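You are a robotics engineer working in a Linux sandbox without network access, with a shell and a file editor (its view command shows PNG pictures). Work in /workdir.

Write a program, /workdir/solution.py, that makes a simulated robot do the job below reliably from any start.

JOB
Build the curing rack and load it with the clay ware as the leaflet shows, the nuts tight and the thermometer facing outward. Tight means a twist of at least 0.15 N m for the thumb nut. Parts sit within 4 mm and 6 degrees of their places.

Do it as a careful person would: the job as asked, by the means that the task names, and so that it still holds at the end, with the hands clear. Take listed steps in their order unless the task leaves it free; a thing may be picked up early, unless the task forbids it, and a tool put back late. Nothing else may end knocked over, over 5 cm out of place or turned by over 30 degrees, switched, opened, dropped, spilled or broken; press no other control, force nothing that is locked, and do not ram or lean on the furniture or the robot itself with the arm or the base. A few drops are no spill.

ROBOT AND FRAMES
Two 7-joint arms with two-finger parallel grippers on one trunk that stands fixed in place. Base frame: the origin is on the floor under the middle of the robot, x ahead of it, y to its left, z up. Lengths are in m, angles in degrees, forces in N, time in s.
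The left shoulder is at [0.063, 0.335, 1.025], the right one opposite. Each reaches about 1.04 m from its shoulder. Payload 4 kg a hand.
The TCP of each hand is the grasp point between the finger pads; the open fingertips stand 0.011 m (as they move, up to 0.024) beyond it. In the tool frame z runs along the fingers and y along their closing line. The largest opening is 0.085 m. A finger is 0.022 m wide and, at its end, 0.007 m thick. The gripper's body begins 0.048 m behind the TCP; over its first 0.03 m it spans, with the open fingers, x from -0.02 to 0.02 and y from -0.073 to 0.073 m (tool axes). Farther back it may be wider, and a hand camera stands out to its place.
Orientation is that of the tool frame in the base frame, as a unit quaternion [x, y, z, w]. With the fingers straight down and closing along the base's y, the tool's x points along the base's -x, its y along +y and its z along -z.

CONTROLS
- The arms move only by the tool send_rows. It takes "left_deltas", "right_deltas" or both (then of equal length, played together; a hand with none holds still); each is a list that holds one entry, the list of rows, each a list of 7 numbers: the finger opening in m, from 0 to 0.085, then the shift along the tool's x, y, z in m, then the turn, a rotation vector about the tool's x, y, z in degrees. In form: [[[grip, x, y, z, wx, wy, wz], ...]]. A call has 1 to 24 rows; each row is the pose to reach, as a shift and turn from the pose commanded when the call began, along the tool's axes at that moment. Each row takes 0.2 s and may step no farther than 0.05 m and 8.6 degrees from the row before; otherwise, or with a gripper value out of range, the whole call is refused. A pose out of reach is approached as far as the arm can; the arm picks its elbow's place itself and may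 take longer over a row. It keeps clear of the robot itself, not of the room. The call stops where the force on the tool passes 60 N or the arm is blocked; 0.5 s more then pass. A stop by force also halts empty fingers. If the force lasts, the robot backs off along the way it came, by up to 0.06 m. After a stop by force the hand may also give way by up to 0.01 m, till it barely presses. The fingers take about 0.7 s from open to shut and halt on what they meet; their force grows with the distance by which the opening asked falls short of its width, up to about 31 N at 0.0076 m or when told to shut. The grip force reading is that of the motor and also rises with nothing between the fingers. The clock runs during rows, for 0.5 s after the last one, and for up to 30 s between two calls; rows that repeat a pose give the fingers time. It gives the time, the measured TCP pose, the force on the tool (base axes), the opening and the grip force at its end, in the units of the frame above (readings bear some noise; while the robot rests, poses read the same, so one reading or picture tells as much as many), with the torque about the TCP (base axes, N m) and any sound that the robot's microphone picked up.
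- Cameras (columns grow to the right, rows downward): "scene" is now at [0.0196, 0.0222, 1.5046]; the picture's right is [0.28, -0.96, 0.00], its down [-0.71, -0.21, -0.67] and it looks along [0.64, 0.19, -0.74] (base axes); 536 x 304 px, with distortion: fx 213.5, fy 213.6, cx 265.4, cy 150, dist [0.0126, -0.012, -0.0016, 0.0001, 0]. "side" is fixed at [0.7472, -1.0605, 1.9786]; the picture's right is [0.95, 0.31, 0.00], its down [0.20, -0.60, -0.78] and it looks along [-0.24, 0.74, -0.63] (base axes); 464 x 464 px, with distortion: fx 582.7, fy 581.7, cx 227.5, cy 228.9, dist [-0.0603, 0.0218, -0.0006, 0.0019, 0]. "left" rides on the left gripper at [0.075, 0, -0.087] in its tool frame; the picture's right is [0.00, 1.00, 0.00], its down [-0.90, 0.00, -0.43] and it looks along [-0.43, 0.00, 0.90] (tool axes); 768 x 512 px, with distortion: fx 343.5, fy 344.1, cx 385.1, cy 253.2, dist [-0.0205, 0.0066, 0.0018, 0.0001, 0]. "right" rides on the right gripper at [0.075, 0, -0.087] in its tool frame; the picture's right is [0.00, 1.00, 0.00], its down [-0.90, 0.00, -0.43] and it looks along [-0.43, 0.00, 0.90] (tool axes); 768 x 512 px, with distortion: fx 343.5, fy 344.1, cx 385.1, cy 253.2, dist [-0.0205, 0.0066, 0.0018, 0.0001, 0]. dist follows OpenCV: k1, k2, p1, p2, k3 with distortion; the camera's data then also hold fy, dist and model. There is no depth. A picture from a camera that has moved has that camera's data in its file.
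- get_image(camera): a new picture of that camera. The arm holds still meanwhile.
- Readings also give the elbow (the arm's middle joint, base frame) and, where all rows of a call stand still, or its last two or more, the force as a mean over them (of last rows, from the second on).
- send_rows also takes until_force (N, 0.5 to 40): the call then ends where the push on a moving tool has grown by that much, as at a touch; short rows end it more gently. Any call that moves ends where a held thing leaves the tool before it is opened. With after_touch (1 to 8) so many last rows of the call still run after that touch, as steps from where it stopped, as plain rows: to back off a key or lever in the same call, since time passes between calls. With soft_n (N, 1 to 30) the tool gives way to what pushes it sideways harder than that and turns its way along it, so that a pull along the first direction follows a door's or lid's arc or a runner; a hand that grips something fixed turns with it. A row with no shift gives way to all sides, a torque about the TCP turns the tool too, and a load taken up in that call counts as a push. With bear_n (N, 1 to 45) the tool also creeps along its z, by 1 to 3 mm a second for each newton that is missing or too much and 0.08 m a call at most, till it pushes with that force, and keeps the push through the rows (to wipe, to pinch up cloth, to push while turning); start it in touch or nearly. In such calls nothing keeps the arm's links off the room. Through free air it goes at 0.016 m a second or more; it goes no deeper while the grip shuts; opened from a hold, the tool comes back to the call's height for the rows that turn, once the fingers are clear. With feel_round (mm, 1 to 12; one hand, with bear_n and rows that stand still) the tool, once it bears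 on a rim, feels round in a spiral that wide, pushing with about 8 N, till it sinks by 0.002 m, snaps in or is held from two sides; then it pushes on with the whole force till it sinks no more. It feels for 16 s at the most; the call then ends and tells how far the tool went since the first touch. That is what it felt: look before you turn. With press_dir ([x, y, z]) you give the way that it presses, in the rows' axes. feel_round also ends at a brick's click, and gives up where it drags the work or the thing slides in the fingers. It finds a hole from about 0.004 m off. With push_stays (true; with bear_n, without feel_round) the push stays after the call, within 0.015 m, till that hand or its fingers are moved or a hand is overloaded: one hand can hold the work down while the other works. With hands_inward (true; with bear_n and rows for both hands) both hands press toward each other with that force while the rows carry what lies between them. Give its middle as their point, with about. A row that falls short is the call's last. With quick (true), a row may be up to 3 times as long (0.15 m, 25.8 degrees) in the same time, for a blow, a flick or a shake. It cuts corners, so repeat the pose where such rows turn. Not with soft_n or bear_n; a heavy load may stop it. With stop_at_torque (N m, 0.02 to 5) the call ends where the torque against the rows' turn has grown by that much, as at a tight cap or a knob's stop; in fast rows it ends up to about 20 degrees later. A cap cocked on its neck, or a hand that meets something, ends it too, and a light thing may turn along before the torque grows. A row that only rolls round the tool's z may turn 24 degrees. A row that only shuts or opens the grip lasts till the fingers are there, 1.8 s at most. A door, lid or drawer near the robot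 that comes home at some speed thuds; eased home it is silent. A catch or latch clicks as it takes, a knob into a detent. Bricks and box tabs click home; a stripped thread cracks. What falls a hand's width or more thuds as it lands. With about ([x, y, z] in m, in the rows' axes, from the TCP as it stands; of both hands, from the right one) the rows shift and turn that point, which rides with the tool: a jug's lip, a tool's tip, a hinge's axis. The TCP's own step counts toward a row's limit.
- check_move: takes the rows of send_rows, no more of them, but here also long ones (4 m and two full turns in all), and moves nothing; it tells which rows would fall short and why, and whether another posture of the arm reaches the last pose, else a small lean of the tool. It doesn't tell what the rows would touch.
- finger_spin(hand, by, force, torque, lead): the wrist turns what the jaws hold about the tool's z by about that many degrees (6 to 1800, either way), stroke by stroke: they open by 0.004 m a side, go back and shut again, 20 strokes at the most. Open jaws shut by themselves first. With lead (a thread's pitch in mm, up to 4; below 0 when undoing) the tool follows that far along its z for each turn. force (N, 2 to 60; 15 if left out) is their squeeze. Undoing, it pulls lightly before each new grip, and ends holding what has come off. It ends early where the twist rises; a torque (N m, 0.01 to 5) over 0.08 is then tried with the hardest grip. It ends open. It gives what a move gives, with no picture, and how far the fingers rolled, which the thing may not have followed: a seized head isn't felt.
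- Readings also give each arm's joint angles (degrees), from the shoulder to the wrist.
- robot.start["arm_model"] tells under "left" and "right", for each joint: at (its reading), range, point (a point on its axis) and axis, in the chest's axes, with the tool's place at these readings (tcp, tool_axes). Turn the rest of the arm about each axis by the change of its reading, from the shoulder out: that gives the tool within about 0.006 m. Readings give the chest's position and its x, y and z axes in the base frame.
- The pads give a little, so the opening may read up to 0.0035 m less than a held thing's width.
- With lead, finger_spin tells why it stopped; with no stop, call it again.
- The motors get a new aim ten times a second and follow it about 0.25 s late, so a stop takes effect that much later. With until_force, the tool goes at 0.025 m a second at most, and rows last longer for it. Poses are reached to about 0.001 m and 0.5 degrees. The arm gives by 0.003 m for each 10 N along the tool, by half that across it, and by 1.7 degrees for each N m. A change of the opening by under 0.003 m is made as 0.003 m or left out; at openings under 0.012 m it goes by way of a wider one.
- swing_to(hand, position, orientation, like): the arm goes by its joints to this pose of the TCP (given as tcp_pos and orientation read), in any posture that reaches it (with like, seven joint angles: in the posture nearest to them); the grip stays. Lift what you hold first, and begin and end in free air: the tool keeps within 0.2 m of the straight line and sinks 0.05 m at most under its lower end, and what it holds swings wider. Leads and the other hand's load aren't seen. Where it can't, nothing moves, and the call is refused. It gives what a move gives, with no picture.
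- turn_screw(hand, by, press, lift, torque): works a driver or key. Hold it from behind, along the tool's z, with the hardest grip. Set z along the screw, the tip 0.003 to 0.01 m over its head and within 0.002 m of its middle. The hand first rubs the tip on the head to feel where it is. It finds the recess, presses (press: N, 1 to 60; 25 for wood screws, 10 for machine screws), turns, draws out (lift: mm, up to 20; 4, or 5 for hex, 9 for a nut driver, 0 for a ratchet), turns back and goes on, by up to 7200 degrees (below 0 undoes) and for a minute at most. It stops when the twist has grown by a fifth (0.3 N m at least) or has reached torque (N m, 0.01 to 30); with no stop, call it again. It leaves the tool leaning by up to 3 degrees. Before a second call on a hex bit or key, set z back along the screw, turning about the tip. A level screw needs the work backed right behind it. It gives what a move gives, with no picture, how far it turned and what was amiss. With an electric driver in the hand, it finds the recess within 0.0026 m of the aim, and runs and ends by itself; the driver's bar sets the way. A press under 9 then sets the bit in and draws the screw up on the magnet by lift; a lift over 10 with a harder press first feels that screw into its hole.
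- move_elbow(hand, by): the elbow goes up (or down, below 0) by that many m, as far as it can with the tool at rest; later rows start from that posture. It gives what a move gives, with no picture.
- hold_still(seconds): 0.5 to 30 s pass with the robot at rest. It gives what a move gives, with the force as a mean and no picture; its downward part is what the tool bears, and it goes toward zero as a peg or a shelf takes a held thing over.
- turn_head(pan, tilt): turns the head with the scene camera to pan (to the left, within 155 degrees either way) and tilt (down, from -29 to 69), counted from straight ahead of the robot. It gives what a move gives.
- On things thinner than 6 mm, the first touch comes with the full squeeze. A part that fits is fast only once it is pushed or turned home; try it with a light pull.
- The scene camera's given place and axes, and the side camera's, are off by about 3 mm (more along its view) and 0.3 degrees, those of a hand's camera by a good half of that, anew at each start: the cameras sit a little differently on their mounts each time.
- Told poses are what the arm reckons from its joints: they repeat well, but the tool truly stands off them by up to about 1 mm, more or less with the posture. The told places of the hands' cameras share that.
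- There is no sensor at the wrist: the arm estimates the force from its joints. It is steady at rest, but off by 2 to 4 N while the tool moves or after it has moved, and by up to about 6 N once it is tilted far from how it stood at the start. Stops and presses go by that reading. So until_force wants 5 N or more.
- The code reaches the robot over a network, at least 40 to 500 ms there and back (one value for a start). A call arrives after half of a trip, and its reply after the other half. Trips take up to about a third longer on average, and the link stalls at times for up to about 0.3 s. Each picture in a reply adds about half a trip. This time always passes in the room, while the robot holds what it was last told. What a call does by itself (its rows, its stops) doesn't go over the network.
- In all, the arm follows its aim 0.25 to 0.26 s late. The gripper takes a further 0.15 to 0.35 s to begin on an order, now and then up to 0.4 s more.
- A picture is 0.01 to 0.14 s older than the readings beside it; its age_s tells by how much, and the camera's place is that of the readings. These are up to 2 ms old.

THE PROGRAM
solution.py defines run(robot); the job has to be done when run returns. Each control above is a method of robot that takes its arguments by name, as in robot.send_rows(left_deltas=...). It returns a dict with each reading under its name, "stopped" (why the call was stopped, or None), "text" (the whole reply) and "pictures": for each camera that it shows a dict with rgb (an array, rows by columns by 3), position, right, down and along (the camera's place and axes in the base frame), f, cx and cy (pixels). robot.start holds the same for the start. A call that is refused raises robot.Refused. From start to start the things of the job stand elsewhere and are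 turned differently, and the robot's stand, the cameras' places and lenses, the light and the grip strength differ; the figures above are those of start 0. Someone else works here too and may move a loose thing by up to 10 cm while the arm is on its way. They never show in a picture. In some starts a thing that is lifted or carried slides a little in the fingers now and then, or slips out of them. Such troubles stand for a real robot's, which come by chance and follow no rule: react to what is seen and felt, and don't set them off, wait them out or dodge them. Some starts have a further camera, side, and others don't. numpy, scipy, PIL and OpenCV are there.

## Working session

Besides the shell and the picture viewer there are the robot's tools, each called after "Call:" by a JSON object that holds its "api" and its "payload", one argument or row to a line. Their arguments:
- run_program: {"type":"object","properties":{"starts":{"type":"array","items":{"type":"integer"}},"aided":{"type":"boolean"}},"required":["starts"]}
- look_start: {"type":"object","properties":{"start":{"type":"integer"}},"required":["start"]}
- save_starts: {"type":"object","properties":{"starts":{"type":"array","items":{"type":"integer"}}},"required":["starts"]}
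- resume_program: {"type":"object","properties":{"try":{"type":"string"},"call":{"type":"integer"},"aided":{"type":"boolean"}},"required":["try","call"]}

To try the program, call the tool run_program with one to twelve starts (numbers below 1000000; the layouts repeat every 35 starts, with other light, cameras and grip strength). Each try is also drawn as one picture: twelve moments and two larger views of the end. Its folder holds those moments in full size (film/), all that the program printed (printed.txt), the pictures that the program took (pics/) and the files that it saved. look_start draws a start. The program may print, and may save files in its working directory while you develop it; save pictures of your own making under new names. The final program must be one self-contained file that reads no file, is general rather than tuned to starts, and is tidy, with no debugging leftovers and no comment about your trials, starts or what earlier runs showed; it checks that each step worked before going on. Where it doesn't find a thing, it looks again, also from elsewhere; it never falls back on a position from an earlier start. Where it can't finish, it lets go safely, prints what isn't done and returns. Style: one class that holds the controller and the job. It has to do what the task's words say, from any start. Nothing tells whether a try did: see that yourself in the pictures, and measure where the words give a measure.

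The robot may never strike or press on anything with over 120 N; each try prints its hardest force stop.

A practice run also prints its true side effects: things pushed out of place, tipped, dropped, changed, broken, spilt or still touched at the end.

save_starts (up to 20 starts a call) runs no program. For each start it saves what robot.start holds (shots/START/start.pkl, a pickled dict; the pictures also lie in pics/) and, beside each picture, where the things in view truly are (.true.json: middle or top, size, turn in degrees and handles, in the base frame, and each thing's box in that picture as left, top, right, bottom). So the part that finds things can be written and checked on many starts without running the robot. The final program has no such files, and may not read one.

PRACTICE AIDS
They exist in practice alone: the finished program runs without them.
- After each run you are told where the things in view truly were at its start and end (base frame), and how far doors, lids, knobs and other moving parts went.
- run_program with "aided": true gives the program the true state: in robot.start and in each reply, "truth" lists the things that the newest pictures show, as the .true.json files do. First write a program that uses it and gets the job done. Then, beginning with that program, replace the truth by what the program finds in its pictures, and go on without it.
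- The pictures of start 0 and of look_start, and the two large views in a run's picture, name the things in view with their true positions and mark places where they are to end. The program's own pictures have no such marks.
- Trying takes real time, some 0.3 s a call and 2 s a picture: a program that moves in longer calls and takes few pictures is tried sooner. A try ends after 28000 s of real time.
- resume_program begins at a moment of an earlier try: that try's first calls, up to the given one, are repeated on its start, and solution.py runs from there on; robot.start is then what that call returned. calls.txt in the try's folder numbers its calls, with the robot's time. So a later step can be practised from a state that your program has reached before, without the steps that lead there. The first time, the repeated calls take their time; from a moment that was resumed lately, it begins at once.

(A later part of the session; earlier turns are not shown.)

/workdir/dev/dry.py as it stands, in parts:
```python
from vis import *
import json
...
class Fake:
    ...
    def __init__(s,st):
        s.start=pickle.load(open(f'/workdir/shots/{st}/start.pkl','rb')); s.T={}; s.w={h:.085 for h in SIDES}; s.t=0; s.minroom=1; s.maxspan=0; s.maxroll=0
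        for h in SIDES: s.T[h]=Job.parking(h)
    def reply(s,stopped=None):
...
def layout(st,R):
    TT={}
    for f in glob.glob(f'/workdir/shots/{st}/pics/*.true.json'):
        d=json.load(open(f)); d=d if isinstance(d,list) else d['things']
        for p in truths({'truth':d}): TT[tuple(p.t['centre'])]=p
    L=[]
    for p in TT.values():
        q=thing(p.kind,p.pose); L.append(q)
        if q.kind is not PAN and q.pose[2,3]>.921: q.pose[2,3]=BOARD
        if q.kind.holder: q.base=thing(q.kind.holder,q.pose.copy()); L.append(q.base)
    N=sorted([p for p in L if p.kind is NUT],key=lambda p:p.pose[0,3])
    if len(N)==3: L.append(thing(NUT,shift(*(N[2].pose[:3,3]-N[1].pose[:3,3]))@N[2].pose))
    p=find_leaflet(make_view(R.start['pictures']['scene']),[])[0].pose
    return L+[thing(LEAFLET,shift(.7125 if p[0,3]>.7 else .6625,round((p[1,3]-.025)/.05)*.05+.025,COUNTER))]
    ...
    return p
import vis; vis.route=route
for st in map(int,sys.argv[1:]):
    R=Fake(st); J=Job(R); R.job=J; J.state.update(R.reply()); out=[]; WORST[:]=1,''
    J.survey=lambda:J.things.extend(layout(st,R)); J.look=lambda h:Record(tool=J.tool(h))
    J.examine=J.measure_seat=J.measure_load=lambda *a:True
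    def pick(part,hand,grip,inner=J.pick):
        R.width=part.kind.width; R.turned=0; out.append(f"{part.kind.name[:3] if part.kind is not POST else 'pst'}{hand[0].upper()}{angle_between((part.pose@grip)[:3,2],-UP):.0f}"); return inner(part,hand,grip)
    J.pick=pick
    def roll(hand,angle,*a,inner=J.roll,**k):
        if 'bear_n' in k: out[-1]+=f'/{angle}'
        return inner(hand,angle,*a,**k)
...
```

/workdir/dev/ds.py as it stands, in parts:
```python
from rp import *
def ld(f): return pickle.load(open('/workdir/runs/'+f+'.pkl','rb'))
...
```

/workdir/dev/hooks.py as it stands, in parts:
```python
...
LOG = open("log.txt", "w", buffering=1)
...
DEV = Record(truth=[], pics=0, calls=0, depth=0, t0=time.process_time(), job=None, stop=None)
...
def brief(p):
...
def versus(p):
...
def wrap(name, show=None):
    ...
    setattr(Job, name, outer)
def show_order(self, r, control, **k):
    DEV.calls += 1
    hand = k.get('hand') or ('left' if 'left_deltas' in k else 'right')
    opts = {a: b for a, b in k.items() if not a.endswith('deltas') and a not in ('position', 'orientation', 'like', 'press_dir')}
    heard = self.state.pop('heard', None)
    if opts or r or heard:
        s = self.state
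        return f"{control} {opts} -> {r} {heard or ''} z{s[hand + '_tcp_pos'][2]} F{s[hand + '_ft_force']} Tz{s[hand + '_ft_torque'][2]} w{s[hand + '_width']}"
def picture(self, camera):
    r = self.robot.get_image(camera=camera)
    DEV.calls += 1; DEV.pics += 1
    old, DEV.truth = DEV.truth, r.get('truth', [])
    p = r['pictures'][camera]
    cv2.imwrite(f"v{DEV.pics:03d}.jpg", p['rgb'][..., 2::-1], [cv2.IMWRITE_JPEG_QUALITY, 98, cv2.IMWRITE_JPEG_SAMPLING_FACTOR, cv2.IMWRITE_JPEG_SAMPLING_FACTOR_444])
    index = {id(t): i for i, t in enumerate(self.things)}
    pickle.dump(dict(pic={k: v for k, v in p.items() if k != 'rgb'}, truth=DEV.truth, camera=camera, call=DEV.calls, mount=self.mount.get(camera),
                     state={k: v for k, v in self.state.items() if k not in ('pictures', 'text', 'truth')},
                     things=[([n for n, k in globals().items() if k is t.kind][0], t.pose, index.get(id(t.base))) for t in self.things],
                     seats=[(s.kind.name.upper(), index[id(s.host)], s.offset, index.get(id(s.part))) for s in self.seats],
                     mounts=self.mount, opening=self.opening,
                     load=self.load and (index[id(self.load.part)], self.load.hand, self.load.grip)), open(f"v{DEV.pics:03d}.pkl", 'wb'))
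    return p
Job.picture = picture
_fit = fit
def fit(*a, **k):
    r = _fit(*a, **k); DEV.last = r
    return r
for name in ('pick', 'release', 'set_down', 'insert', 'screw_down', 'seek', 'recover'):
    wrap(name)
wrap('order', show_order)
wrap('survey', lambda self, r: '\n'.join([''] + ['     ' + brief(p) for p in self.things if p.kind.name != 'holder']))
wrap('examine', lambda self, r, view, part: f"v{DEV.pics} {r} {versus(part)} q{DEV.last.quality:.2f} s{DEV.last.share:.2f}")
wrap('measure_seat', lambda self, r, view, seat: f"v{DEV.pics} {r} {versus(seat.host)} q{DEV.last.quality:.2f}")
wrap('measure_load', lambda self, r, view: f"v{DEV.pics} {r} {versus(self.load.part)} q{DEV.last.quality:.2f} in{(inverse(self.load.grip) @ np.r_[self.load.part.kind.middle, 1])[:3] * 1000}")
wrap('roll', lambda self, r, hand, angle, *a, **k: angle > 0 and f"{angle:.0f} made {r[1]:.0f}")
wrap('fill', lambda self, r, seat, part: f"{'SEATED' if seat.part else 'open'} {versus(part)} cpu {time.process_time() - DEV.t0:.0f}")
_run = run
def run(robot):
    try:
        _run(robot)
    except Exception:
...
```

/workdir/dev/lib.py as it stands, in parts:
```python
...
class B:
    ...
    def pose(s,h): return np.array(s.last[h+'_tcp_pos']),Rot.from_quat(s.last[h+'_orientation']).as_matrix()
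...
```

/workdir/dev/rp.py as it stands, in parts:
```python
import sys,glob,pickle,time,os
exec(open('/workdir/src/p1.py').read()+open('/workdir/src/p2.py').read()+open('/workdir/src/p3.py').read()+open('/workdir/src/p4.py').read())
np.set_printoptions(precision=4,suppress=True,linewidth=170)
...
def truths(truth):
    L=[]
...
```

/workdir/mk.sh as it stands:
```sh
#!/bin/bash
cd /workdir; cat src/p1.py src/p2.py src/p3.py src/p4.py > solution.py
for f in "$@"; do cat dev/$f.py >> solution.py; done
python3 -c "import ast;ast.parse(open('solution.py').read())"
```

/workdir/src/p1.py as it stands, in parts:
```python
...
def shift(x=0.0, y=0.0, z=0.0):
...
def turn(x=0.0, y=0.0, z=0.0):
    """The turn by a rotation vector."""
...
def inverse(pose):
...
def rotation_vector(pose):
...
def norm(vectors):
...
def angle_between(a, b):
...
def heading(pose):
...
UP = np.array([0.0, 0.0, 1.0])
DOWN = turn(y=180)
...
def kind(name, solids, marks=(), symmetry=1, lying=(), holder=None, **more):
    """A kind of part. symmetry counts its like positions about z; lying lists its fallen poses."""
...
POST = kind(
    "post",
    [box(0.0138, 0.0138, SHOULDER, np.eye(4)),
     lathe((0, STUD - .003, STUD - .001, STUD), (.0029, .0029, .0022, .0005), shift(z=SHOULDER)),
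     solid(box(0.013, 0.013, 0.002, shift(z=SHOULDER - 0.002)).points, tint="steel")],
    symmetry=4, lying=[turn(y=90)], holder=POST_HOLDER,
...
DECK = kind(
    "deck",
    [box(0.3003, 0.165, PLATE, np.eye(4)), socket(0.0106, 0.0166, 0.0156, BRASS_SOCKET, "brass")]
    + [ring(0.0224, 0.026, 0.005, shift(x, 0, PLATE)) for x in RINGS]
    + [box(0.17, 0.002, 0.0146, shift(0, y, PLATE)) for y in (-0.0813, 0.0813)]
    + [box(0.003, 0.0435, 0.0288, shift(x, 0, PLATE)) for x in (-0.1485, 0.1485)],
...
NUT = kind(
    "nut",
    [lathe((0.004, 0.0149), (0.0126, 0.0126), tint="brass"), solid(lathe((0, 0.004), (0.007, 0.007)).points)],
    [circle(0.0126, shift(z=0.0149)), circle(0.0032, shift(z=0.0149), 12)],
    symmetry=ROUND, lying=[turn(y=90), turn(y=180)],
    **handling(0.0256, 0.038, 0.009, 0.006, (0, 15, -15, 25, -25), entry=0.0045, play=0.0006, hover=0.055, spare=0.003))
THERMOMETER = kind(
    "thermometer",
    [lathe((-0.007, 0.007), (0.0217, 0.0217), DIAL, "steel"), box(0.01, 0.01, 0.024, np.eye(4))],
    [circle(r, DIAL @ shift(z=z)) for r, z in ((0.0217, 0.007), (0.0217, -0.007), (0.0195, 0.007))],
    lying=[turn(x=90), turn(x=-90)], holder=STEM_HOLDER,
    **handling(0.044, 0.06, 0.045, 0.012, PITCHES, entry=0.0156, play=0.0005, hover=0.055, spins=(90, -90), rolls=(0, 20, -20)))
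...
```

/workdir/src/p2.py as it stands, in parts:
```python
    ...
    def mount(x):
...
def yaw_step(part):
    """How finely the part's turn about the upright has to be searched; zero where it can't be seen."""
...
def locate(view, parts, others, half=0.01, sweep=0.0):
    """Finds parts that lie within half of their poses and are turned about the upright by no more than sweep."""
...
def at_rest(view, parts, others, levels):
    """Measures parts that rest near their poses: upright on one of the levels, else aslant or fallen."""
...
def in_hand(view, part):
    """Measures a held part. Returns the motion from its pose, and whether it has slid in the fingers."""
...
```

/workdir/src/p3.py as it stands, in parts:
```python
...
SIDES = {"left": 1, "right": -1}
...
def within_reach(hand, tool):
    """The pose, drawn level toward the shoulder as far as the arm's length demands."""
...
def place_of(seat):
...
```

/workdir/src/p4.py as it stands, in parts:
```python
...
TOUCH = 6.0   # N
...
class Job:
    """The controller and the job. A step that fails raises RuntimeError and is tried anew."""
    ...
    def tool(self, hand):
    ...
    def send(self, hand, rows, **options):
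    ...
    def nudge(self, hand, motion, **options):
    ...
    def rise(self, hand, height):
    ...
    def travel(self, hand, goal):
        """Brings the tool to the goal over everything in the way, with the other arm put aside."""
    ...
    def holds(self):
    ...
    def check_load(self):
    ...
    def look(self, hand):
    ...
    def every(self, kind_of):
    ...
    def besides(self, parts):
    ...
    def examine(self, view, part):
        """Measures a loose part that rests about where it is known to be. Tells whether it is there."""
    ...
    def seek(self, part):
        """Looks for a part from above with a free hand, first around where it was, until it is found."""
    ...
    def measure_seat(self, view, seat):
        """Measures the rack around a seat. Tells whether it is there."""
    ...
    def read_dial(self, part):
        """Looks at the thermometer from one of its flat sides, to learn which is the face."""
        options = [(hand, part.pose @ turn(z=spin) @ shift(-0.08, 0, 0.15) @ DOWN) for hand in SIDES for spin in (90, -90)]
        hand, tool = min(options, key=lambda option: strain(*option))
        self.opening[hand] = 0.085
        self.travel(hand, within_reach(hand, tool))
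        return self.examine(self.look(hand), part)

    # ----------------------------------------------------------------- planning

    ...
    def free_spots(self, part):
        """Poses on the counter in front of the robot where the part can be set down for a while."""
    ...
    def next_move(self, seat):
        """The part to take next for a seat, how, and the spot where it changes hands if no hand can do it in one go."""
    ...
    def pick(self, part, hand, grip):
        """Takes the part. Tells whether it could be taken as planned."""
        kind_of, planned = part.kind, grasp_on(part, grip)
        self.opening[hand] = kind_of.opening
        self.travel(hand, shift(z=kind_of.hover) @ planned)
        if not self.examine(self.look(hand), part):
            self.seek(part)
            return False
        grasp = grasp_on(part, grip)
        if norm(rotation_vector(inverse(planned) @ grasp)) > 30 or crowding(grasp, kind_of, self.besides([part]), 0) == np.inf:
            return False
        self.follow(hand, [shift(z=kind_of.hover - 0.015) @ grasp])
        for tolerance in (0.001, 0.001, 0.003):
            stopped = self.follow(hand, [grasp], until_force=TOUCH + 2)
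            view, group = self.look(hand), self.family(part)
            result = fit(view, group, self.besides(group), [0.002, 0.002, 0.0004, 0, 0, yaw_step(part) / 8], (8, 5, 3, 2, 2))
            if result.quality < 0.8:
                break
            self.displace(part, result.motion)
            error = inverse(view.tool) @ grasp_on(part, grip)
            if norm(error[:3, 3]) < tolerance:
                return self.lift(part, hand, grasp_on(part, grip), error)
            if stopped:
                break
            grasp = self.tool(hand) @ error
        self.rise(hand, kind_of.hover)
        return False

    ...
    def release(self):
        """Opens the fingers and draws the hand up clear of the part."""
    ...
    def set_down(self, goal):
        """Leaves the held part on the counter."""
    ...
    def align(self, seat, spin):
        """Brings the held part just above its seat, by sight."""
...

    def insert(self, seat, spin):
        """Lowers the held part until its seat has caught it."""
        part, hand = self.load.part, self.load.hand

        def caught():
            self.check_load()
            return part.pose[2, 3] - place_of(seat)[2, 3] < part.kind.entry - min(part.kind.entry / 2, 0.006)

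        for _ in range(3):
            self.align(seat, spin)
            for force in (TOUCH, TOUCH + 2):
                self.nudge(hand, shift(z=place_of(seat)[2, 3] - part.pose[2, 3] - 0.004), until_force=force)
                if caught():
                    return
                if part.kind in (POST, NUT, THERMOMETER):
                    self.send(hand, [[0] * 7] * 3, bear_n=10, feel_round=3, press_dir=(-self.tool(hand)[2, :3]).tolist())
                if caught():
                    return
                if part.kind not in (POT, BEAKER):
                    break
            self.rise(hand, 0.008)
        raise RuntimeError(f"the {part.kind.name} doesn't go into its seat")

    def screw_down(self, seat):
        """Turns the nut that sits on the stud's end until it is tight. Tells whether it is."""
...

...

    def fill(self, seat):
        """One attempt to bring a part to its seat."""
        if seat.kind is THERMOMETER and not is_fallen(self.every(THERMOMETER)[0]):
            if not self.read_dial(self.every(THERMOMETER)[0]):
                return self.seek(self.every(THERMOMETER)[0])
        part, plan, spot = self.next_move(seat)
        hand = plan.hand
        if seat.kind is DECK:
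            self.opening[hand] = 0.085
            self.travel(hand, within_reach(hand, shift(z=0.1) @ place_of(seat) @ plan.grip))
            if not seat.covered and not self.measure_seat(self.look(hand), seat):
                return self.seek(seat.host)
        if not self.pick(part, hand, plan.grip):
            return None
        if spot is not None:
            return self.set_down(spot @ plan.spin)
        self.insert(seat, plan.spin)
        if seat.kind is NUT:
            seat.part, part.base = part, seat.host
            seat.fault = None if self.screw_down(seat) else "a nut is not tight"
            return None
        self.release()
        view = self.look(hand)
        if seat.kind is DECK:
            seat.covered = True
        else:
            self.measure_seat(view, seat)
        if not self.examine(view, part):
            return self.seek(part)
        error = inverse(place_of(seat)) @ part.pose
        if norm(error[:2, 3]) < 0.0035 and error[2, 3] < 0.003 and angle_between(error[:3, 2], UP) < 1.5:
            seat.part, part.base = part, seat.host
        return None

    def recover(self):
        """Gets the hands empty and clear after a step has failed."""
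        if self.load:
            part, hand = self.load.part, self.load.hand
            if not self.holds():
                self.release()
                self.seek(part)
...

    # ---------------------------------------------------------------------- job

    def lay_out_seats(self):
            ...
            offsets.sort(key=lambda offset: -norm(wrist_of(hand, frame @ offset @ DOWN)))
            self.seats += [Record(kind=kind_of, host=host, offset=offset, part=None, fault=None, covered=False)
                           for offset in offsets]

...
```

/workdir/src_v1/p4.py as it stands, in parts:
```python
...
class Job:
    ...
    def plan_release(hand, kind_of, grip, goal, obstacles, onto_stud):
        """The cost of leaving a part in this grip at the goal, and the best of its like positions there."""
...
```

```bash
cd /workdir && python3 - <<'EOF'
s=open('src/p4.py').read()
a=s.index('    def insert(self'); b=s.index('    def screw_down(')
s=s[:a]+'''    def insert(self, seat, spin):
        """Lowers the held part until its seat has caught it."""
        part, hand = self.load.part, self.load.hand

        def proud():
            return part.pose[2, 3] - place_of(seat)[2, 3]

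        def caught():
            self.check_load()
            return proud() < max(part.kind.entry / 2, part.kind.entry - 0.006)

        for _ in range(3):
            self.align(seat, spin)
            self.nudge(hand, shift(z=-proud() - 0.004), until_force=TOUCH)
            if not caught() and part.kind in (POST, NUT, THERMOMETER):
                self.send(hand, [[0] * 7] * 3, bear_n=10, feel_round=3, press_dir=(-self.tool(hand)[2, :3]).tolist())
            elif proud() > 0.0025 and part.kind is not DECK:
                self.nudge(hand, shift(z=-proud() - 0.004), until_force=TOUCH)
            if caught():
                return
            self.rise(hand, 0.008)
        raise RuntimeError(f"the {part.kind.name} doesn't go into its seat")

'''+s[b:]
a=s.index('    def fill(self'); b=s.index('    # ---------------------------------------------------------------------- job')
s=s[:a]+'''    def fill(self, seat):
        """One attempt to bring a part to its seat."""
        if seat.kind is THERMOMETER:
            self.read_dial(self.every(THERMOMETER)[0])
        part, plan, spot = self.next_move(seat)
        hand = plan.hand
        if seat.kind is DECK and norm(part.pose[:2, 3] - place_of(seat)[:2, 3]) > 0.05:
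            self.opening[hand] = 0.085
            self.travel(hand, within_reach(hand, shift(z=0.1) @ place_of(seat) @ plan.grip))
            if not self.measure_seat(self.look(hand), seat):
                self.seek(seat.host)
                return
        if not self.pick(part, hand, plan.grip):
            return
        if spot is not None:
            self.set_down(spot @ plan.spin)
            return
        self.insert(seat, plan.spin)
        if seat.kind is NUT:
            seat.part, part.base = part, seat.host
            seat.fault = None if self.screw_down(seat) else "a nut is not tight"
        else:
            self.release()
            self.confirm(seat, part, self.look(hand))

    def confirm(self, seat, part, view):
        """Notes the part as seated if the view shows it so."""
        if seat.kind is not DECK:
            self.measure_seat(view, seat)
        if not self.examine(view, part):
            self.seek(part)
            return
        error = inverse(place_of(seat)) @ part.pose
        askew = min(norm(rotation_vector(error @ spin)) for spin in part.kind.spins) if yaw_step(part) else 0
        if norm(error[:2, 3]) < 0.0035 and error[2, 3] < 0.003 and angle_between(error[:3, 2], UP) < 1 and askew < 6:
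            seat.part, part.base, part.pose = part, seat.host, place_of(seat)

    def recover(self):
        """Gets the hands empty and clear after a step has failed."""
        if self.load:
            part, hand = self.load.part, self.load.hand
            if self.holds():
                spot = self.free_spots(part)[0]
                self.set_down(spot @ plan_release(hand, part.kind, self.load.grip, spot, self.besides([part]), False)[1])
            else:
                self.release()
                if not self.examine(self.look(hand), part):
                    self.seek(part)

'''+s[b:]
s=s.replace('''        options = [(hand, part.pose @ turn(z=spin) @ shift(-0.08, 0, 0.15) @ DOWN) for hand in SIDES for spin in (90, -90)]
''','''        frame = shift(*part.pose[:3, 3]) @ turn(z=heading(part.pose))
        options = [(hand, frame @ turn(z=spin) @ shift(-0.08, 0, 0.15) @ DOWN) for hand in SIDES for spin in (90, -90)]
''').replace('''        return self.examine(self.look(hand), part)

    # -----''','''        if not self.examine(self.look(hand), part):
            self.seek(part)
            raise RuntimeError("the thermometer was not where it was expected")

    # -----''')
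s=s.replace("part=None, fault=None, covered=False)\n                           for offset in offsets]","part=None, fault=None) for offset in offsets]")
open('src/p4.py','w').write(s)

s=open('dev/hooks.py').read()
a=s.index('def show_order'); 
s=s[:a]+'''def show_order(self, r, control, **k):
    DEV.calls += 1
    hand = k.get('hand') or ('left' if 'left_deltas' in k else 'right')
    opts = ' '.join(f"{a[:8]}={b}" for a, b in k.items() if not a.endswith('deltas') and a not in ('position', 'orientation', 'like', 'press_dir'))
    heard = self.state.pop('heard', None)
    if (opts and 'stop_at_torque' not in k) or (r and 'torque grew' not in r) or heard:
        s = self.state
        r = r and r.split(':', 1)[-1].split(';')[0][:50]
        return f"{opts} ->{r} {heard or ''} z{s[hand + '_tcp_pos'][2]} F{s[hand + '_ft_force']} w{s[hand + '_width']}"
def picture(self, camera):
    r = self.robot.get_image(camera=camera)
    DEV.calls += 1; DEV.pics += 1
    old, DEV.truth = DEV.truth, r.get('truth', [])
    p = r['pictures'][camera]
    cv2.imwrite(f"v{DEV.pics:03d}.jpg", p['rgb'][..., 2::-1], [cv2.IMWRITE_JPEG_QUALITY, 98, cv2.IMWRITE_JPEG_SAMPLING_FACTOR, cv2.IMWRITE_JPEG_SAMPLING_FACTOR_444])
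    index = {id(t): i for i, t in enumerate(self.things)}
    pickle.dump(dict(pic={k: v for k, v in p.items() if k != 'rgb'}, truth=DEV.truth, camera=camera, call=DEV.calls, mount=self.mount.get(camera),
                     state={k: v for k, v in self.state.items() if k not in ('pictures', 'text', 'truth')}, **snapshot(self)), open(f"v{DEV.pics:03d}.pkl", 'wb'))
    return p
def snapshot(self):
    index = {id(t): i for i, t in enumerate(self.things)}
    return dict(things=[([n for n, k in globals().items() if k is t.kind][0], t.pose, index.get(id(t.base))) for t in self.things],
                seats=[(s.kind.name.upper(), index[id(s.host)], s.offset, index.get(id(s.part))) for s in self.seats],
                mounts=self.mount, opening=self.opening,
                load=self.load and (index[id(self.load.part)], self.load.hand, self.load.grip, self.load.first_grip))
Job.picture = picture
_fit = fit
def fit(*a, **k):
    r = _fit(*a, **k); DEV.fits.append(r)
    return r
DEV.fits = []
def _keep(name):
    inner = globals()[name]
    def outer(*a, **k):
        DEV.fits = []
        r = inner(*a, **k); setattr(DEV, name, r); setattr(DEV, name + '_fits', DEV.fits)
        return r
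    globals()[name] = outer
for name in ('at_rest', 'locate', 'in_hand', 'dial_side'):
    _keep(name)
for name in ('pick', 'set_down', 'seek', 'recover'):
    wrap(name)
wrap('order', show_order)
wrap('survey', lambda self, r: ' '.join(brief(p) for p in self.things if p.kind.name in ('pan', 'deck', 'leaflet', 'thermometer')))
wrap('examine', lambda self, r, view, part: f"v{DEV.pics} {'' if r else 'NOT '}{versus(part)} q{DEV.at_rest.quality:.2f} s{DEV.at_rest.share:.2f}" + (f" dial{getattr(DEV, 'dial_side', '')}" if part.kind is THERMOMETER else ''))
wrap('measure_seat', lambda self, r, view, seat: f"v{DEV.pics} {'' if r else 'NOT '}{versus(seat.host)} q{DEV.locate.quality:.2f}")
wrap('measure_load', lambda self, r, view: f"v{DEV.pics} {'SLID ' if DEV.in_hand[1] else ''}{versus(self.load.part)} q{DEV.in_hand_fits[0].quality:.2f}/{max(f.quality for f in DEV.in_hand_fits):.2f} in{((inverse(self.load.grip) @ np.r_[self.load.part.kind.middle, 1])[:3] * 1000).round(1)}")
wrap('roll', lambda self, r, hand, angle, *a, **k: angle > 0 and (r[0] or r[1] < angle - 5) and f"{angle:.0f} made {r[1]:.0f} Tz{self.state[hand + '_ft_torque'][2]}")
wrap('centre_on', lambda self, r, nut, hand, home: f"v{DEV.pics} {versus(nut)} h{(nut.pose - home)[2, 3] * 1000:.1f} q{max(f.quality for f in DEV.fits[-4:]):.2f}")
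wrap('lift', lambda self, r, part, hand, grasp, error: f"v{DEV.pics} e{(error[:3, 3] * 1000).round(1)} w{self.state[hand + '_width']} F{self.state[hand + '_gripper_force']}")
def show_fill(self, r, seat):
    pickle.dump(snapshot(self), open(f"s{DEV.calls:04d}.pkl", 'wb'))
    return f"{'SEATED' if seat.part else 'open'} {seat.kind.name} {seat.fault or ''} cpu {time.process_time() - DEV.t0:.0f}"
wrap('fill', show_fill)
_run = run
def run(robot):
    try:
        _run(robot)
    except Exception:
        print(traceback.format_exc()[-1500:]); print(traceback.format_exc(), file=LOG)
    print('end', DEV.job.state['clock'], 'pics', DEV.pics, 'cpu', round(time.process_time() - DEV.t0))
'''
open('dev/hooks.py','w').write(s)

s=open('dev/dry.py').read()
s=s.replace("from vis import *","from rp import *").replace("Job.parking","parking").replace("truths({'truth':d})","truths(d)").replace("import vis; vis.route=route","import rp as vis; vis.route=route")
s=s.replace("J.examine=J.measure_seat=J.measure_load=lambda *a:True","""J.examine=J.measure_seat=J.measure_load=lambda *a:True
    vis.fit=lambda *a,**k:Record(quality=2,motion=np.eye(4),share=1)
    def centre_on(nut,hand,home):
        if R.turned>2: nut.pose=home
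        return nut.pose[:3,3]
    J.centre_on=centre_on""").replace("for st in map(int,sys.argv[1:]):\n","_f=fit\nfor st in map(int,sys.argv[1:]):\n    vis.fit=_f\n").replace("J.survey=lambda:J.things.extend(layout(st,R));","LL=layout(st,R); J.survey=lambda:J.things.extend(LL);")
s=s.replace("import rp as vis; vis.route=route","import sys; vis=sys.modules['rp']; vis.route=route")
open('dev/dry.py','w').write(s)
EOF
cd dev; export OMP_NUM_THREADS=1 OPENBLAS_NUM_THREADS=1; (python3 dry.py 0 2 3 5 8 > d1.txt 2>&1 &); python3 dry.py 14 19 20 22 27; cat d1.txt
```

```text
14 potR10 potR0 potR10 pstL20 pstL10 pstL10 pstL20 decL0 nutR0 nutL0/300 nutR0/300 nutR0/300 nutR0/300 beaR20 beaR10 beaR10 theR20 | t613 cpu5 span0.736 j7 158 room 9 wrist
19 potR20 potR10 potR20 pstL30 pstL10 pstL10 pstL20 decL0 nutR0 nutL0/300 nutR15/150 nutR0 nutL0/300 nutR0/300 beaR20 beaR20 beaR20 theR20 | t643 cpu6 span0.729 j7 158 room 13 post
20 potR10 potR10 potR20 pstL30 pstL20 pstL10 pstL20 decL0 nutR0 nutL0/300 nutR15/150 nutR0/300 nutR0/300 beaR10 beaR10 beaR20 theR20 | t625 cpu5 span0.732 j7 159 room 13 pot
22 potR20 potR10 potR0 pstL20 pstL10 pstL10 pstL20 decL0 nutR0 nutL0/300 nutR25/140 nutR0/300 nutR0/300 beaR20 beaR20 beaR20 theR20 | t615 cpu5 span0.731 j7 160 room 13 post
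27 potR10 potR0 potR20 pstL20 pstL10 pstL10 pstL20 decL0 nutR0 nutL0/300 nutR0/300 nutR0/300 nutR0/300 beaR10 beaR10 beaR10 theR20 | t620 cpu5 span0.726 j7 158 room 13 pot
0 potL0 potR10 potR20 pstL0 pstL0 pstL10 pstL20 decL0 nutR0 nutL0/300 nutR0 nutL0/300 nutR0/300 nutR0/300 beaL20 beaR20 beaR10 theR28 | t670 cpu6 span0.726 j7 159 room 12 nut
2 potL0 potL20 potR30 pstL10 pstL10 pstL10 pstL20 decL0 nutR0 nutL0/300 nutR0 nutL0/300 nutR0 nutL0/300 nutR0/300 beaL20 beaR30 beaR20 theR28 | t709 cpu6 span0.726 j7 158 room 13 nut
3 potR10 potR0 potR20 pstL20 pstL0 pstL10 pstL20 decL0 nutR15 nutL0/300 nutR0/300 nutR0/300 nutR0/300 beaR20 beaR10 beaR20 theR20 | t634 cpu5 span0.726 j7 159 room 8 nut
5 potL0 potL10 potR30 pstL10 pstL10 pstL10 pstL20 decL0 nutR0 nutL0/300 nutR0 nutL0/300 nutR0 nutL0/300 nutR0/300 beaL0 beaL30 beaR20 theR20 | t697 cpu7 span0.726 j7 158 room 13 beaker
```

```bash
cd /workdir && ./mk.sh hooks
```

```text
(no output)
```

Call:
{"api": "run_program", "payload": {
  "starts": [3,20,2,5,14,0,43,62],
  "aided": true
}}

```text
start 3: the program ran to its end; ended at 1439 s after 611 calls; force stops 0; side effects: none; picture: runs/020_start3/film.png
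truly, at the start (base frame, m): blue oven pan middle [0.47, 0.042, 0.929], turned -91.0 degrees; upper deck middle [0.595, 0.342, 0.941], turned 0.0 degrees; square post middle [0.48, 0.467, 0.979], turned -90.0 degrees; square post middle [0.55, 0.467, 0.979], turned -90.0 degrees; square post middle [0.62, 0.467, 0.979], turned -90.0 degrees; square post middle [0.69, 0.467, 0.979], turned -90.0 degrees; little clay pot middle [0.462, -0.215, 0.955], turned -164.0 degrees; clay beaker middle [0.495, -0.342, 0.951], turned -90.0 degrees; little clay pot middle [0.599, -0.248, 0.955], turned -90.0 degrees; clay beaker middle [0.582, -0.347, 0.951], turned 9.0 degrees; little clay pot middle [0.703, -0.248, 0.955], turned -90.0 degrees; clay beaker middle [0.728, -0.336, 0.951], turned 167.0 degrees; oven thermometer middle [0.73, -0.408, 0.958], turned -90.0 degrees; thumb nut middle [0.485, -0.413, 0.932], turned -90.0 degrees; thumb nut middle [0.543, -0.413, 0.932], turned -90.0 degrees; thumb nut middle [0.601, -0.413, 0.932], turned -90.0 degrees
truly, at the end (base frame, m): blue oven pan middle [0.47, 0.042, 0.929], turned -91.0 degrees; upper deck middle [0.469, 0.041, 1.03], turned -91.0 degrees; square post middle [0.531, -0.091, 0.973], turned -93.0 degrees; square post middle [0.405, -0.09, 0.973], turned 177.0 degrees; square post middle [0.535, 0.173, 0.973], turned -93.0 degrees; square post middle [0.409, 0.175, 0.973], turned -92.0 degrees; little clay pot middle [0.471, 0.125, 0.949], turned -135.0 degrees; clay beaker middle [0.471, 0.125, 1.043], turned -46.0 degrees; little clay pot middle [0.47, 0.041, 0.949], turned -46.0 degrees; clay beaker middle [0.468, 0.041, 1.043], turned 53.0 degrees; little clay pot middle [0.469, -0.044, 0.949],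 turned 119.0 degrees; clay beaker middle [0.467, -0.043, 1.043], turned -135.0 degrees; oven thermometer middle [0.73, -0.408, 0.958], turned -90.0 degrees; thumb nut middle [0.535, 0.173, 1.024], turned 0.0 degrees; thumb nut middle [0.409, 0.175, 1.024], turned 92.0 degrees; thumb nut middle [0.531, -0.091, 1.024], turned 120.0 degrees
trying again: the thermometer was not where it was expected
trying again: the thermometer was not where it was expected
trying again: the thermometer was not where it was expected
trying again: the thermometer was not where it was expected
trying again: the thermometer was not where it was expected
trying again: the thermometer was not where it was expected
trying again: the thermometer was not where it was expected
trying again: the thermometer was not where it was expected
not done: a thermometer is not in its place
end 1439.0 pics 149 cpu 162

start 20: the program ran to its end; ended at 1457 s after 648 calls; force stops 0; side effects: none; picture: runs/020_start20/film.png
truly, at the start (base frame, m): blue oven pan middle [0.549, 0.005, 0.929], turned -61.0 degrees; upper deck middle [0.656, 0.303, 0.941], turned -2.0 degrees; square post middle [0.545, 0.432, 0.979], turned -92.0 degrees; square post middle [0.615, 0.429, 0.979], turned -92.0 degrees; square post middle [0.685, 0.427, 0.979], turned -92.0 degrees; square post middle [0.755, 0.425, 0.979], turned -92.0 degrees; little clay pot middle [0.535, -0.311, 0.955], turned -90.0 degrees; clay beaker middle [0.534, -0.405, 0.951], turned -90.0 degrees; little clay pot middle [0.639, -0.312, 0.955], turned -90.0 degrees; clay beaker middle [0.638, -0.406, 0.951], turned -90.0 degrees; little clay pot middle [0.743, -0.313, 0.955], turned -90.0 degrees; clay beaker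 middle [0.742, -0.407, 0.951], turned -90.0 degrees; oven thermometer middle [0.769, -0.473, 0.958], turned -90.0 degrees; thumb nut middle [0.524, -0.476, 0.932], turned -90.0 degrees; thumb nut middle [0.582, -0.477, 0.932], turned -90.0 degrees; thumb nut middle [0.64, -0.477, 0.932], turned -90.0 degrees
truly, at the end (base frame, m): blue oven pan middle [0.548, 0.005, 0.929], turned -61.0 degrees; upper deck middle [0.549, 0.005, 1.03], turned -61.0 degrees; square post middle [0.667, -0.081, 0.973], turned -151.0 degrees; square post middle [0.557, -0.141, 0.973], turned -154.0 degrees; square post middle [0.54, 0.151, 0.973], turned -153.0 degrees; square post middle [0.43, 0.09, 0.973], turned -154.0 degrees; little clay pot middle [0.508, 0.077, 0.949], turned -31.0 degrees; clay beaker middle [0.506, 0.077, 1.043], turned -31.0 degrees; little clay pot middle [0.548, 0.005, 0.949], turned 13.0 degrees; clay beaker middle [0.549, 0.004, 1.043], turned -61.0 degrees; little clay pot middle [0.589, -0.07, 0.949], turned 164.0 degrees; clay beaker middle [0.59, -0.067, 1.043], turned -31.0 degrees; oven thermometer middle [0.769, -0.473, 0.958], turned -90.0 degrees; thumb nut middle [0.54, 0.151, 1.024], turned 103.0 degrees; thumb nut middle [0.667, -0.081, 1.027], turned 125.0 degrees; thumb nut middle [0.43, 0.09, 1.024], turned 149.0 degrees
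trying again: the thermometer was not where it was expected
trying again: the thermometer was not where it was expected
trying again: the thermometer was not where it was expected
trying again: the thermometer was not where it was expected
trying again: the thermometer was not where it was expected
trying again: the thermometer was not where it was expected
trying again: the thermometer was not where it was expected
trying again: the thermometer was not where it was expected
not done: a thermometer is not in its place
not done: a nut is not tight
end 1457.0 pics 144 cpu 137

start 2: the program ran to its end; ended at 1639 s after 641 calls; force stops 0; side effects: none; picture: runs/020_start2/film.png
truly, at the start (base frame, m): blue oven pan middle [0.514, 0.23, 0.929], turned 92.0 degrees; upper deck middle [0.599, 0.5, 0.941], turned 2.0 degrees; square post middle [0.479, 0.621, 0.979], turned -88.0 degrees; square post middle [0.549, 0.623, 0.979], turned -88.0 degrees; square post middle [0.619, 0.626, 0.979], turned -88.0 degrees; square post middle [0.688, 0.629, 0.979], turned -88.0 degrees; little clay pot middle [0.493, -0.046, 0.951], turned 95.0 degrees; clay beaker middle [0.492, -0.208, 0.951], turned -88.0 degrees; little clay pot middle [0.592, -0.11, 0.955], turned -88.0 degrees; clay beaker middle [0.628, -0.213, 0.951], turned 6.0 degrees; little clay pot middle [0.723, -0.105, 0.955], turned 20.0 degrees; clay beaker middle [0.7, -0.2, 0.951], turned -88.0 degrees; oven thermometer middle [0.729, -0.265, 0.958], turned -88.0 degrees; thumb nut middle [0.485, -0.279, 0.932], turned -88.0 degrees; thumb nut middle [0.543, -0.277, 0.932], turned -88.0 degrees; thumb nut middle [0.601, -0.275, 0.932], turned -88.0 degrees
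truly, at the end (base frame, m): blue oven pan middle [0.513, 0.23, 0.929], turned 92.0 degrees; upper deck middle [0.514, 0.23, 1.03], turned -88.0 degrees; square post middle [0.581, 0.1, 0.973], turned -91.0 degrees; square post middle [0.572, 0.364, 0.973], turned -90.0 degrees; square post middle [0.455, 0.096, 0.973], turned -90.0 degrees; square post middle [0.446, 0.36, 0.973], turned -90.0 degrees; little clay pot middle [0.511, 0.313, 0.949], turned 142.0 degrees; clay beaker middle [0.511, 0.315, 1.043], turned -41.0 degrees; little clay pot middle [0.513, 0.23, 0.949], turned -102.0 degrees; clay beaker middle [0.514, 0.231, 1.043], turned 37.0 degrees; little clay pot middle [0.516, 0.147, 0.949], turned 45.0 degrees; clay beaker middle [0.517, 0.146, 1.043], turned -26.0 degrees; oven thermometer middle [0.729, -0.265, 0.958], turned -88.0 degrees; thumb nut middle [0.572, 0.364, 1.024], turned 109.0 degrees; thumb nut middle [0.446, 0.36, 1.024], turned 154.0 degrees; thumb nut middle [0.581, 0.1, 1.024], turned -27.0 degrees
trying again: the deck is not in the fingers as it should be
trying again: the thermometer was not where it was expected
trying again: the thermometer was not where it was expected
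trying again: the thermometer was not where it was expected
trying again: the thermometer was not where it was expected
trying again: the thermometer was not where it was expected
trying again: the thermometer was not where it was expected
trying again: the thermometer was not where it was expected
trying again: the thermometer was not where it was expected
not done: a thermometer is not in its place
end 1639.1 pics 138 cpu 100

start 5: the program ran to its end; ended at 1438 s after 601 calls; force stops 0; side effects: none; picture: runs/020_start5/film.png
truly, at the start (base frame, m): blue oven pan middle [0.49, 0.251, 0.929], turned 174.0 degrees; upper deck middle [0.587, 0.502, 0.941], turned 0.0 degrees; square post middle [0.471, 0.626, 0.979], turned -90.0 degrees; square post middle [0.541, 0.627, 0.979], turned -90.0 degrees; square post middle [0.611, 0.627, 0.979], turned -90.0 degrees; square post middle [0.681, 0.628, 0.979], turned -90.0 degrees; little clay pot middle [0.47, -0.059, 0.955], turned 2.0 degrees; clay beaker middle [0.475, 0.089, 0.941], turned 114.0 degrees; little clay pot middle [0.573, -0.089, 0.955], turned 100.0 degrees; clay beaker middle [0.599, -0.192, 0.951], turned -90.0 degrees; little clay pot middle [0.703, -0.098, 0.955], turned -90.0 degrees; clay beaker middle [0.703, -0.192, 0.951], turned -90.0 degrees; oven thermometer middle [0.73, -0.258, 0.958], turned -90.0 degrees; thumb nut middle [0.485, -0.263, 0.932], turned -90.0 degrees; thumb nut middle [0.543, -0.263, 0.932], turned -90.0 degrees; thumb nut middle [0.601, -0.263, 0.932], turned -90.0 degrees
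truly, at the end (base frame, m): blue oven pan middle [0.489, 0.251, 0.929], turned 174.0 degrees; upper deck middle [0.49, 0.251, 1.03], turned -5.0 degrees; square post middle [0.614, 0.175, 0.973], turned -98.0 degrees; square post middle [0.626, 0.3, 0.973], turned -98.0 degrees; square post middle [0.351, 0.2, 0.973], turned -96.0 degrees; square post middle [0.364, 0.326, 0.973], turned -8.0 degrees; little clay pot middle [0.572, 0.242, 0.949], turned 41.0 degrees; clay beaker middle [0.573, 0.244, 1.043], turned 139.0 degrees; little clay pot middle [0.487, 0.251, 0.949], turned 140.0 degrees; clay beaker middle [0.489, 0.251, 1.043], turned -50.0 degrees; little clay pot middle [0.405, 0.259, 0.949], turned -125.0 degrees; clay beaker middle [0.407, 0.259, 1.043], turned -20.0 degrees; oven thermometer middle [0.442, 0.197, 1.051], turned -5.0 degrees; thumb nut middle [0.626, 0.301, 1.024], turned 120.0 degrees; thumb nut middle [0.614, 0.175, 1.025], turned 102.0 degrees; thumb nut middle [0.364, 0.326, 1.024], turned 74.0 degrees
trying again: it found no way there; nothing moved
end 1438.2 pics 138 cpu 56

start 14: the program ran to its end; ended at 630 s after 329 calls; force stops 0; side effects: none; picture: runs/020_start14/film.png
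truly, at the start (base frame, m): blue oven pan middle [0.536, 0.012, 0.929], turned -96.0 degrees; upper deck middle [0.615, 0.302, 0.941], turned 2.0 degrees; square post middle [0.495, 0.422, 0.979], turned -88.0 degrees; square post middle [0.565, 0.425, 0.979], turned -88.0 degrees; square post middle [0.635, 0.428, 0.979], turned -88.0 degrees; square post middle [0.705, 0.431, 0.979], turned -88.0 degrees; little clay pot middle [0.487, -0.319, 0.955], turned -87.0 degrees; clay beaker middle [0.491, -0.413, 0.951], turned -87.0 degrees; little clay pot middle [0.59, -0.248, 0.951], turned 17.0 degrees; clay beaker middle [0.612, -0.357, 0.951], turned 172.0 degrees; little clay pot middle [0.694, -0.31, 0.955], turned -87.0 degrees; clay beaker middle [0.699, -0.404, 0.951], turned -87.0 degrees; oven thermometer middle [0.729, -0.468, 0.958], turned -87.0 degrees; thumb nut middle [0.484, -0.484, 0.932], turned -87.0 degrees; thumb nut middle [0.542, -0.482, 0.932], turned -87.0 degrees; thumb nut middle [0.6, -0.479, 0.932], turned -87.0 degrees
truly, at the end (base frame, m): blue oven pan middle [0.474, 0.074, 0.944], turned -85.0 degrees; upper deck middle [0.616, 0.303, 0.941], turned 2.0 degrees; square post middle [0.548, -0.056, 0.974], turned -85.0 degrees; square post middle [0.423, -0.066, 0.975], turned -85.0 degrees; square post middle [0.525, 0.205, 1.0], turned -85.0 degrees; square post middle [0.4, 0.194, 1.0], turned -85.0 degrees; little clay pot middle [0.512, 0.106, 0.971], turned 68.0 degrees; clay beaker middle [0.491, -0.413, 0.951], turned -87.0 degrees; little clay pot middle [0.529, -0.013, 0.961], turned 105.0 degrees; clay beaker middle [0.612, -0.357, 0.951], turned 172.0 degrees; little clay pot middle [0.459, -0.023, 0.96],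 turned 13.0 degrees; clay beaker middle [0.699, -0.404, 0.951], turned -87.0 degrees; oven thermometer middle [0.729, -0.468, 0.958], turned -87.0 degrees; thumb nut middle [0.484, -0.484, 0.932], turned -87.0 degrees; thumb nut middle [0.542, -0.482, 0.932], turned -87.0 degrees; thumb nut middle [0.6, -0.479, 0.932], turned -87.0 degrees
trying again: the post is not in the fingers as it should be
not done: a post is not in its place
end 629.9 pics 117 cpu 100

start 0: the program ran to its end; ended at 784 s after 478 calls; force stops 0; side effects: cure nut1 is still touched; picture: runs/020_start0/film.png
truly, at the start (base frame, m): blue oven pan middle [0.466, 0.192, 0.929], turned -140.0 degrees; upper deck middle [0.584, 0.494, 0.941], turned 2.0 degrees; square post middle [0.464, 0.615, 0.979], turned -88.0 degrees; square post middle [0.534, 0.617, 0.979], turned -88.0 degrees; square post middle [0.604, 0.62, 0.979], turned -88.0 degrees; square post middle [0.674, 0.622, 0.979], turned -88.0 degrees; little clay pot middle [0.484, -0.084, 0.955], turned -152.0 degrees; clay beaker middle [0.467, -0.22, 0.951], turned 115.0 degrees; little clay pot middle [0.603, -0.128, 0.955], turned -91.0 degrees; clay beaker middle [0.601, -0.222, 0.951], turned -91.0 degrees; little clay pot middle [0.706, -0.13, 0.955], turned -91.0 degrees; clay beaker middle [0.705, -0.224, 0.951], turned -91.0 degrees; oven thermometer middle [0.731, -0.29, 0.958], turned -91.0 degrees; thumb nut middle [0.486, -0.292, 0.932], turned -91.0 degrees; thumb nut middle [0.544, -0.293, 0.932], turned -91.0 degrees; thumb nut middle [0.602, -0.293, 0.932], turned -91.0 degrees
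truly, at the end (base frame, m): blue oven pan middle [0.474, 0.179, 0.929], turned -143.0 degrees; upper deck middle [0.474, 0.18, 1.03], turned 37.0 degrees; square post middle [0.617, 0.208, 0.973], turned 127.0 degrees; square post middle [0.542, 0.309, 0.973], turned -52.0 degrees; square post middle [0.405, 0.05, 0.973], turned -143.0 degrees; square post middle [0.33, 0.151, 0.973], turned -54.0 degrees; little clay pot middle [0.54, 0.229, 0.949], turned -112.0 degrees; clay beaker middle [0.467, -0.22, 0.951], turned 115.0 degrees; little clay pot middle [0.473, 0.179, 0.949], turned -52.0 degrees; clay beaker middle [0.601, -0.222, 0.951], turned -91.0 degrees; little clay pot middle [0.406, 0.128, 0.949], turned -105.0 degrees; clay beaker middle [0.705, -0.224, 0.951], turned -91.0 degrees; oven thermometer middle [0.731, -0.29, 0.958], turned -91.0 degrees; thumb nut middle [0.542, 0.309, 1.027], turned 131.0 degrees; thumb nut middle [0.338, -0.55, 1.201], turned -91.0 degrees; thumb nut middle [0.602, -0.293, 0.932], turned -91.0 degrees
trying again: the pot doesn't go into its seat
trying again: the deck is not in the fingers as it should be
trying again: row 1 steps farther than a row can; nothing moved
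trying again: it found no way there; nothing moved
not done: it found no way there; nothing moved
end 783.5 pics 150 cpu 67

start 43: the program ran to its end; ended at 56 s after 16 calls; force stops 0; side effects: none; picture: runs/020_start43/film.png
truly, at the start (base frame, m): blue oven pan middle [0.549, 0.119, 0.929], turned -93.0 degrees; upper deck middle [0.61, 0.388, 0.941], turned 0.0 degrees; square post middle [0.495, 0.513, 0.979], turned -90.0 degrees; square post middle [0.565, 0.513, 0.979], turned -90.0 degrees; square post middle [0.635, 0.513, 0.979], turned -90.0 degrees; square post middle [0.705, 0.513, 0.979], turned -90.0 degrees; little clay pot middle [0.511, -0.1, 0.945], turned 75.0 degrees; clay beaker middle [0.487, -0.268, 0.951], turned 93.0 degrees; little clay pot middle [0.606, -0.228, 0.955], turned -90.0 degrees; clay beaker middle [0.626, -0.32, 0.951], turned 118.0 degrees; little clay pot middle [0.71, -0.229, 0.955], turned -90.0 degrees; clay beaker middle [0.709, -0.323, 0.951], turned -90.0 degrees; oven thermometer middle [0.735, -0.389, 0.958], turned -90.0 degrees; thumb nut middle [0.49, -0.392, 0.932], turned -90.0 degrees; thumb nut middle [0.548, -0.393, 0.932], turned -90.0 degrees; thumb nut middle [0.606, -0.393, 0.932], turned -90.0 degrees
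truly, at the end (base frame, m): blue oven pan middle [0.549, 0.119, 0.929], turned -93.0 degrees; upper deck middle [0.61, 0.388, 0.941], turned 0.0 degrees; square post middle [0.495, 0.513, 0.979], turned -90.0 degrees; square post middle [0.565, 0.513, 0.979], turned -90.0 degrees; square post middle [0.635, 0.513, 0.979], turned -90.0 degrees; square post middle [0.705, 0.513, 0.979], turned -90.0 degrees; little clay pot middle [0.511, -0.1, 0.945], turned 75.0 degrees; clay beaker middle [0.487, -0.268, 0.951], turned 93.0 degrees; little clay pot middle [0.606, -0.228, 0.955], turned -90.0 degrees; clay beaker middle [0.626, -0.32, 0.951], turned 118.0 degrees; little clay pot middle [0.71, -0.229, 0.955], turned -90.0 degrees; clay beaker middle [0.709, -0.323, 0.951], turned -90.0 degrees; oven thermometer middle [0.735, -0.389, 0.958], turned -90.0 degrees; thumb nut middle [0.49, -0.392, 0.932], turned -90.0 degrees; thumb nut middle [0.548, -0.393, 0.932], turned -90.0 degrees; thumb nut middle [0.606, -0.393, 0.932], turned -90.0 degrees
not done: 1 of the posts can't be found
end 55.8 pics 6 cpu 16

start 62: the program ran to its end; ended at 1453 s after 574 calls; force stops 0; side effects: none; picture: runs/020_start62/film.png
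truly, at the start (base frame, m): blue oven pan middle [0.49, -0.006, 0.929], turned 178.0 degrees; upper deck middle [0.455, 0.345, 0.941], turned 90.0 degrees; square post middle [0.492, 0.53, 0.979], turned -90.0 degrees; square post middle [0.562, 0.53, 0.979], turned -90.0 degrees; square post middle [0.632, 0.529, 0.979], turned -90.0 degrees; square post middle [0.702, 0.529, 0.979], turned -90.0 degrees; little clay pot middle [0.495, -0.177, 0.955], turned -31.0 degrees; clay beaker middle [0.515, -0.303, 0.951], turned 0.0 degrees; little clay pot middle [0.599, -0.185, 0.955], turned -89.0 degrees; clay beaker middle [0.599, -0.292, 0.951], turned -90.0 degrees; little clay pot middle [0.703, -0.198, 0.955], turned -90.0 degrees; clay beaker middle [0.703, -0.292, 0.951], turned -90.0 degrees; oven thermometer middle [0.73, -0.358, 0.958], turned -90.0 degrees; thumb nut middle [0.485, -0.363, 0.932], turned -90.0 degrees; thumb nut middle [0.543, -0.363, 0.932], turned -90.0 degrees; thumb nut middle [0.601, -0.363, 0.932], turned -90.0 degrees
truly, at the end (base frame, m): blue oven pan middle [0.489, -0.007, 0.929], turned 179.0 degrees; upper deck middle [0.49, -0.007, 1.03], turned -2.0 degrees; square post middle [0.619, -0.074, 0.973], turned -92.0 degrees; square post middle [0.623, 0.052, 0.973], turned -94.0 degrees; square post middle [0.356, -0.067, 0.973], turned 177.0 degrees; square post middle [0.359, 0.06, 0.973], turned -92.0 degrees; little clay pot middle [0.573, -0.01, 0.949], turned -17.0 degrees; clay beaker middle [0.575, -0.008, 1.046], turned 28.0 degrees; little clay pot middle [0.489, -0.008, 0.949], turned -61.0 degrees; clay beaker middle [0.49, -0.008, 1.043], turned -46.0 degrees; little clay pot middle [0.404, -0.005, 0.949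], turned 59.0 degrees; clay beaker middle [0.406, -0.004, 1.043], turned -32.0 degrees; oven thermometer middle [0.73, -0.358, 0.958], turned -90.0 degrees; thumb nut middle [0.623, 0.052, 1.025], turned 45.0 degrees; thumb nut middle [0.618, -0.074, 1.025], turned 95.0 degrees; thumb nut middle [0.358, 0.06, 1.024], turned -169.0 degrees
trying again: row 1 steps farther than a row can; nothing moved
trying again: the thermometer was not where it was expected
trying again: the thermometer was not where it was expected
trying again: the thermometer was not where it was expected
trying again: the thermometer was not where it was expected
trying again: the thermometer can't be found
trying again: the thermometer can't be found
trying again: the thermometer was not where it was expected
trying again: the thermometer can't be found
not done: a thermometer is not in its place
end 1453.2 pics 150 cpu 277
```

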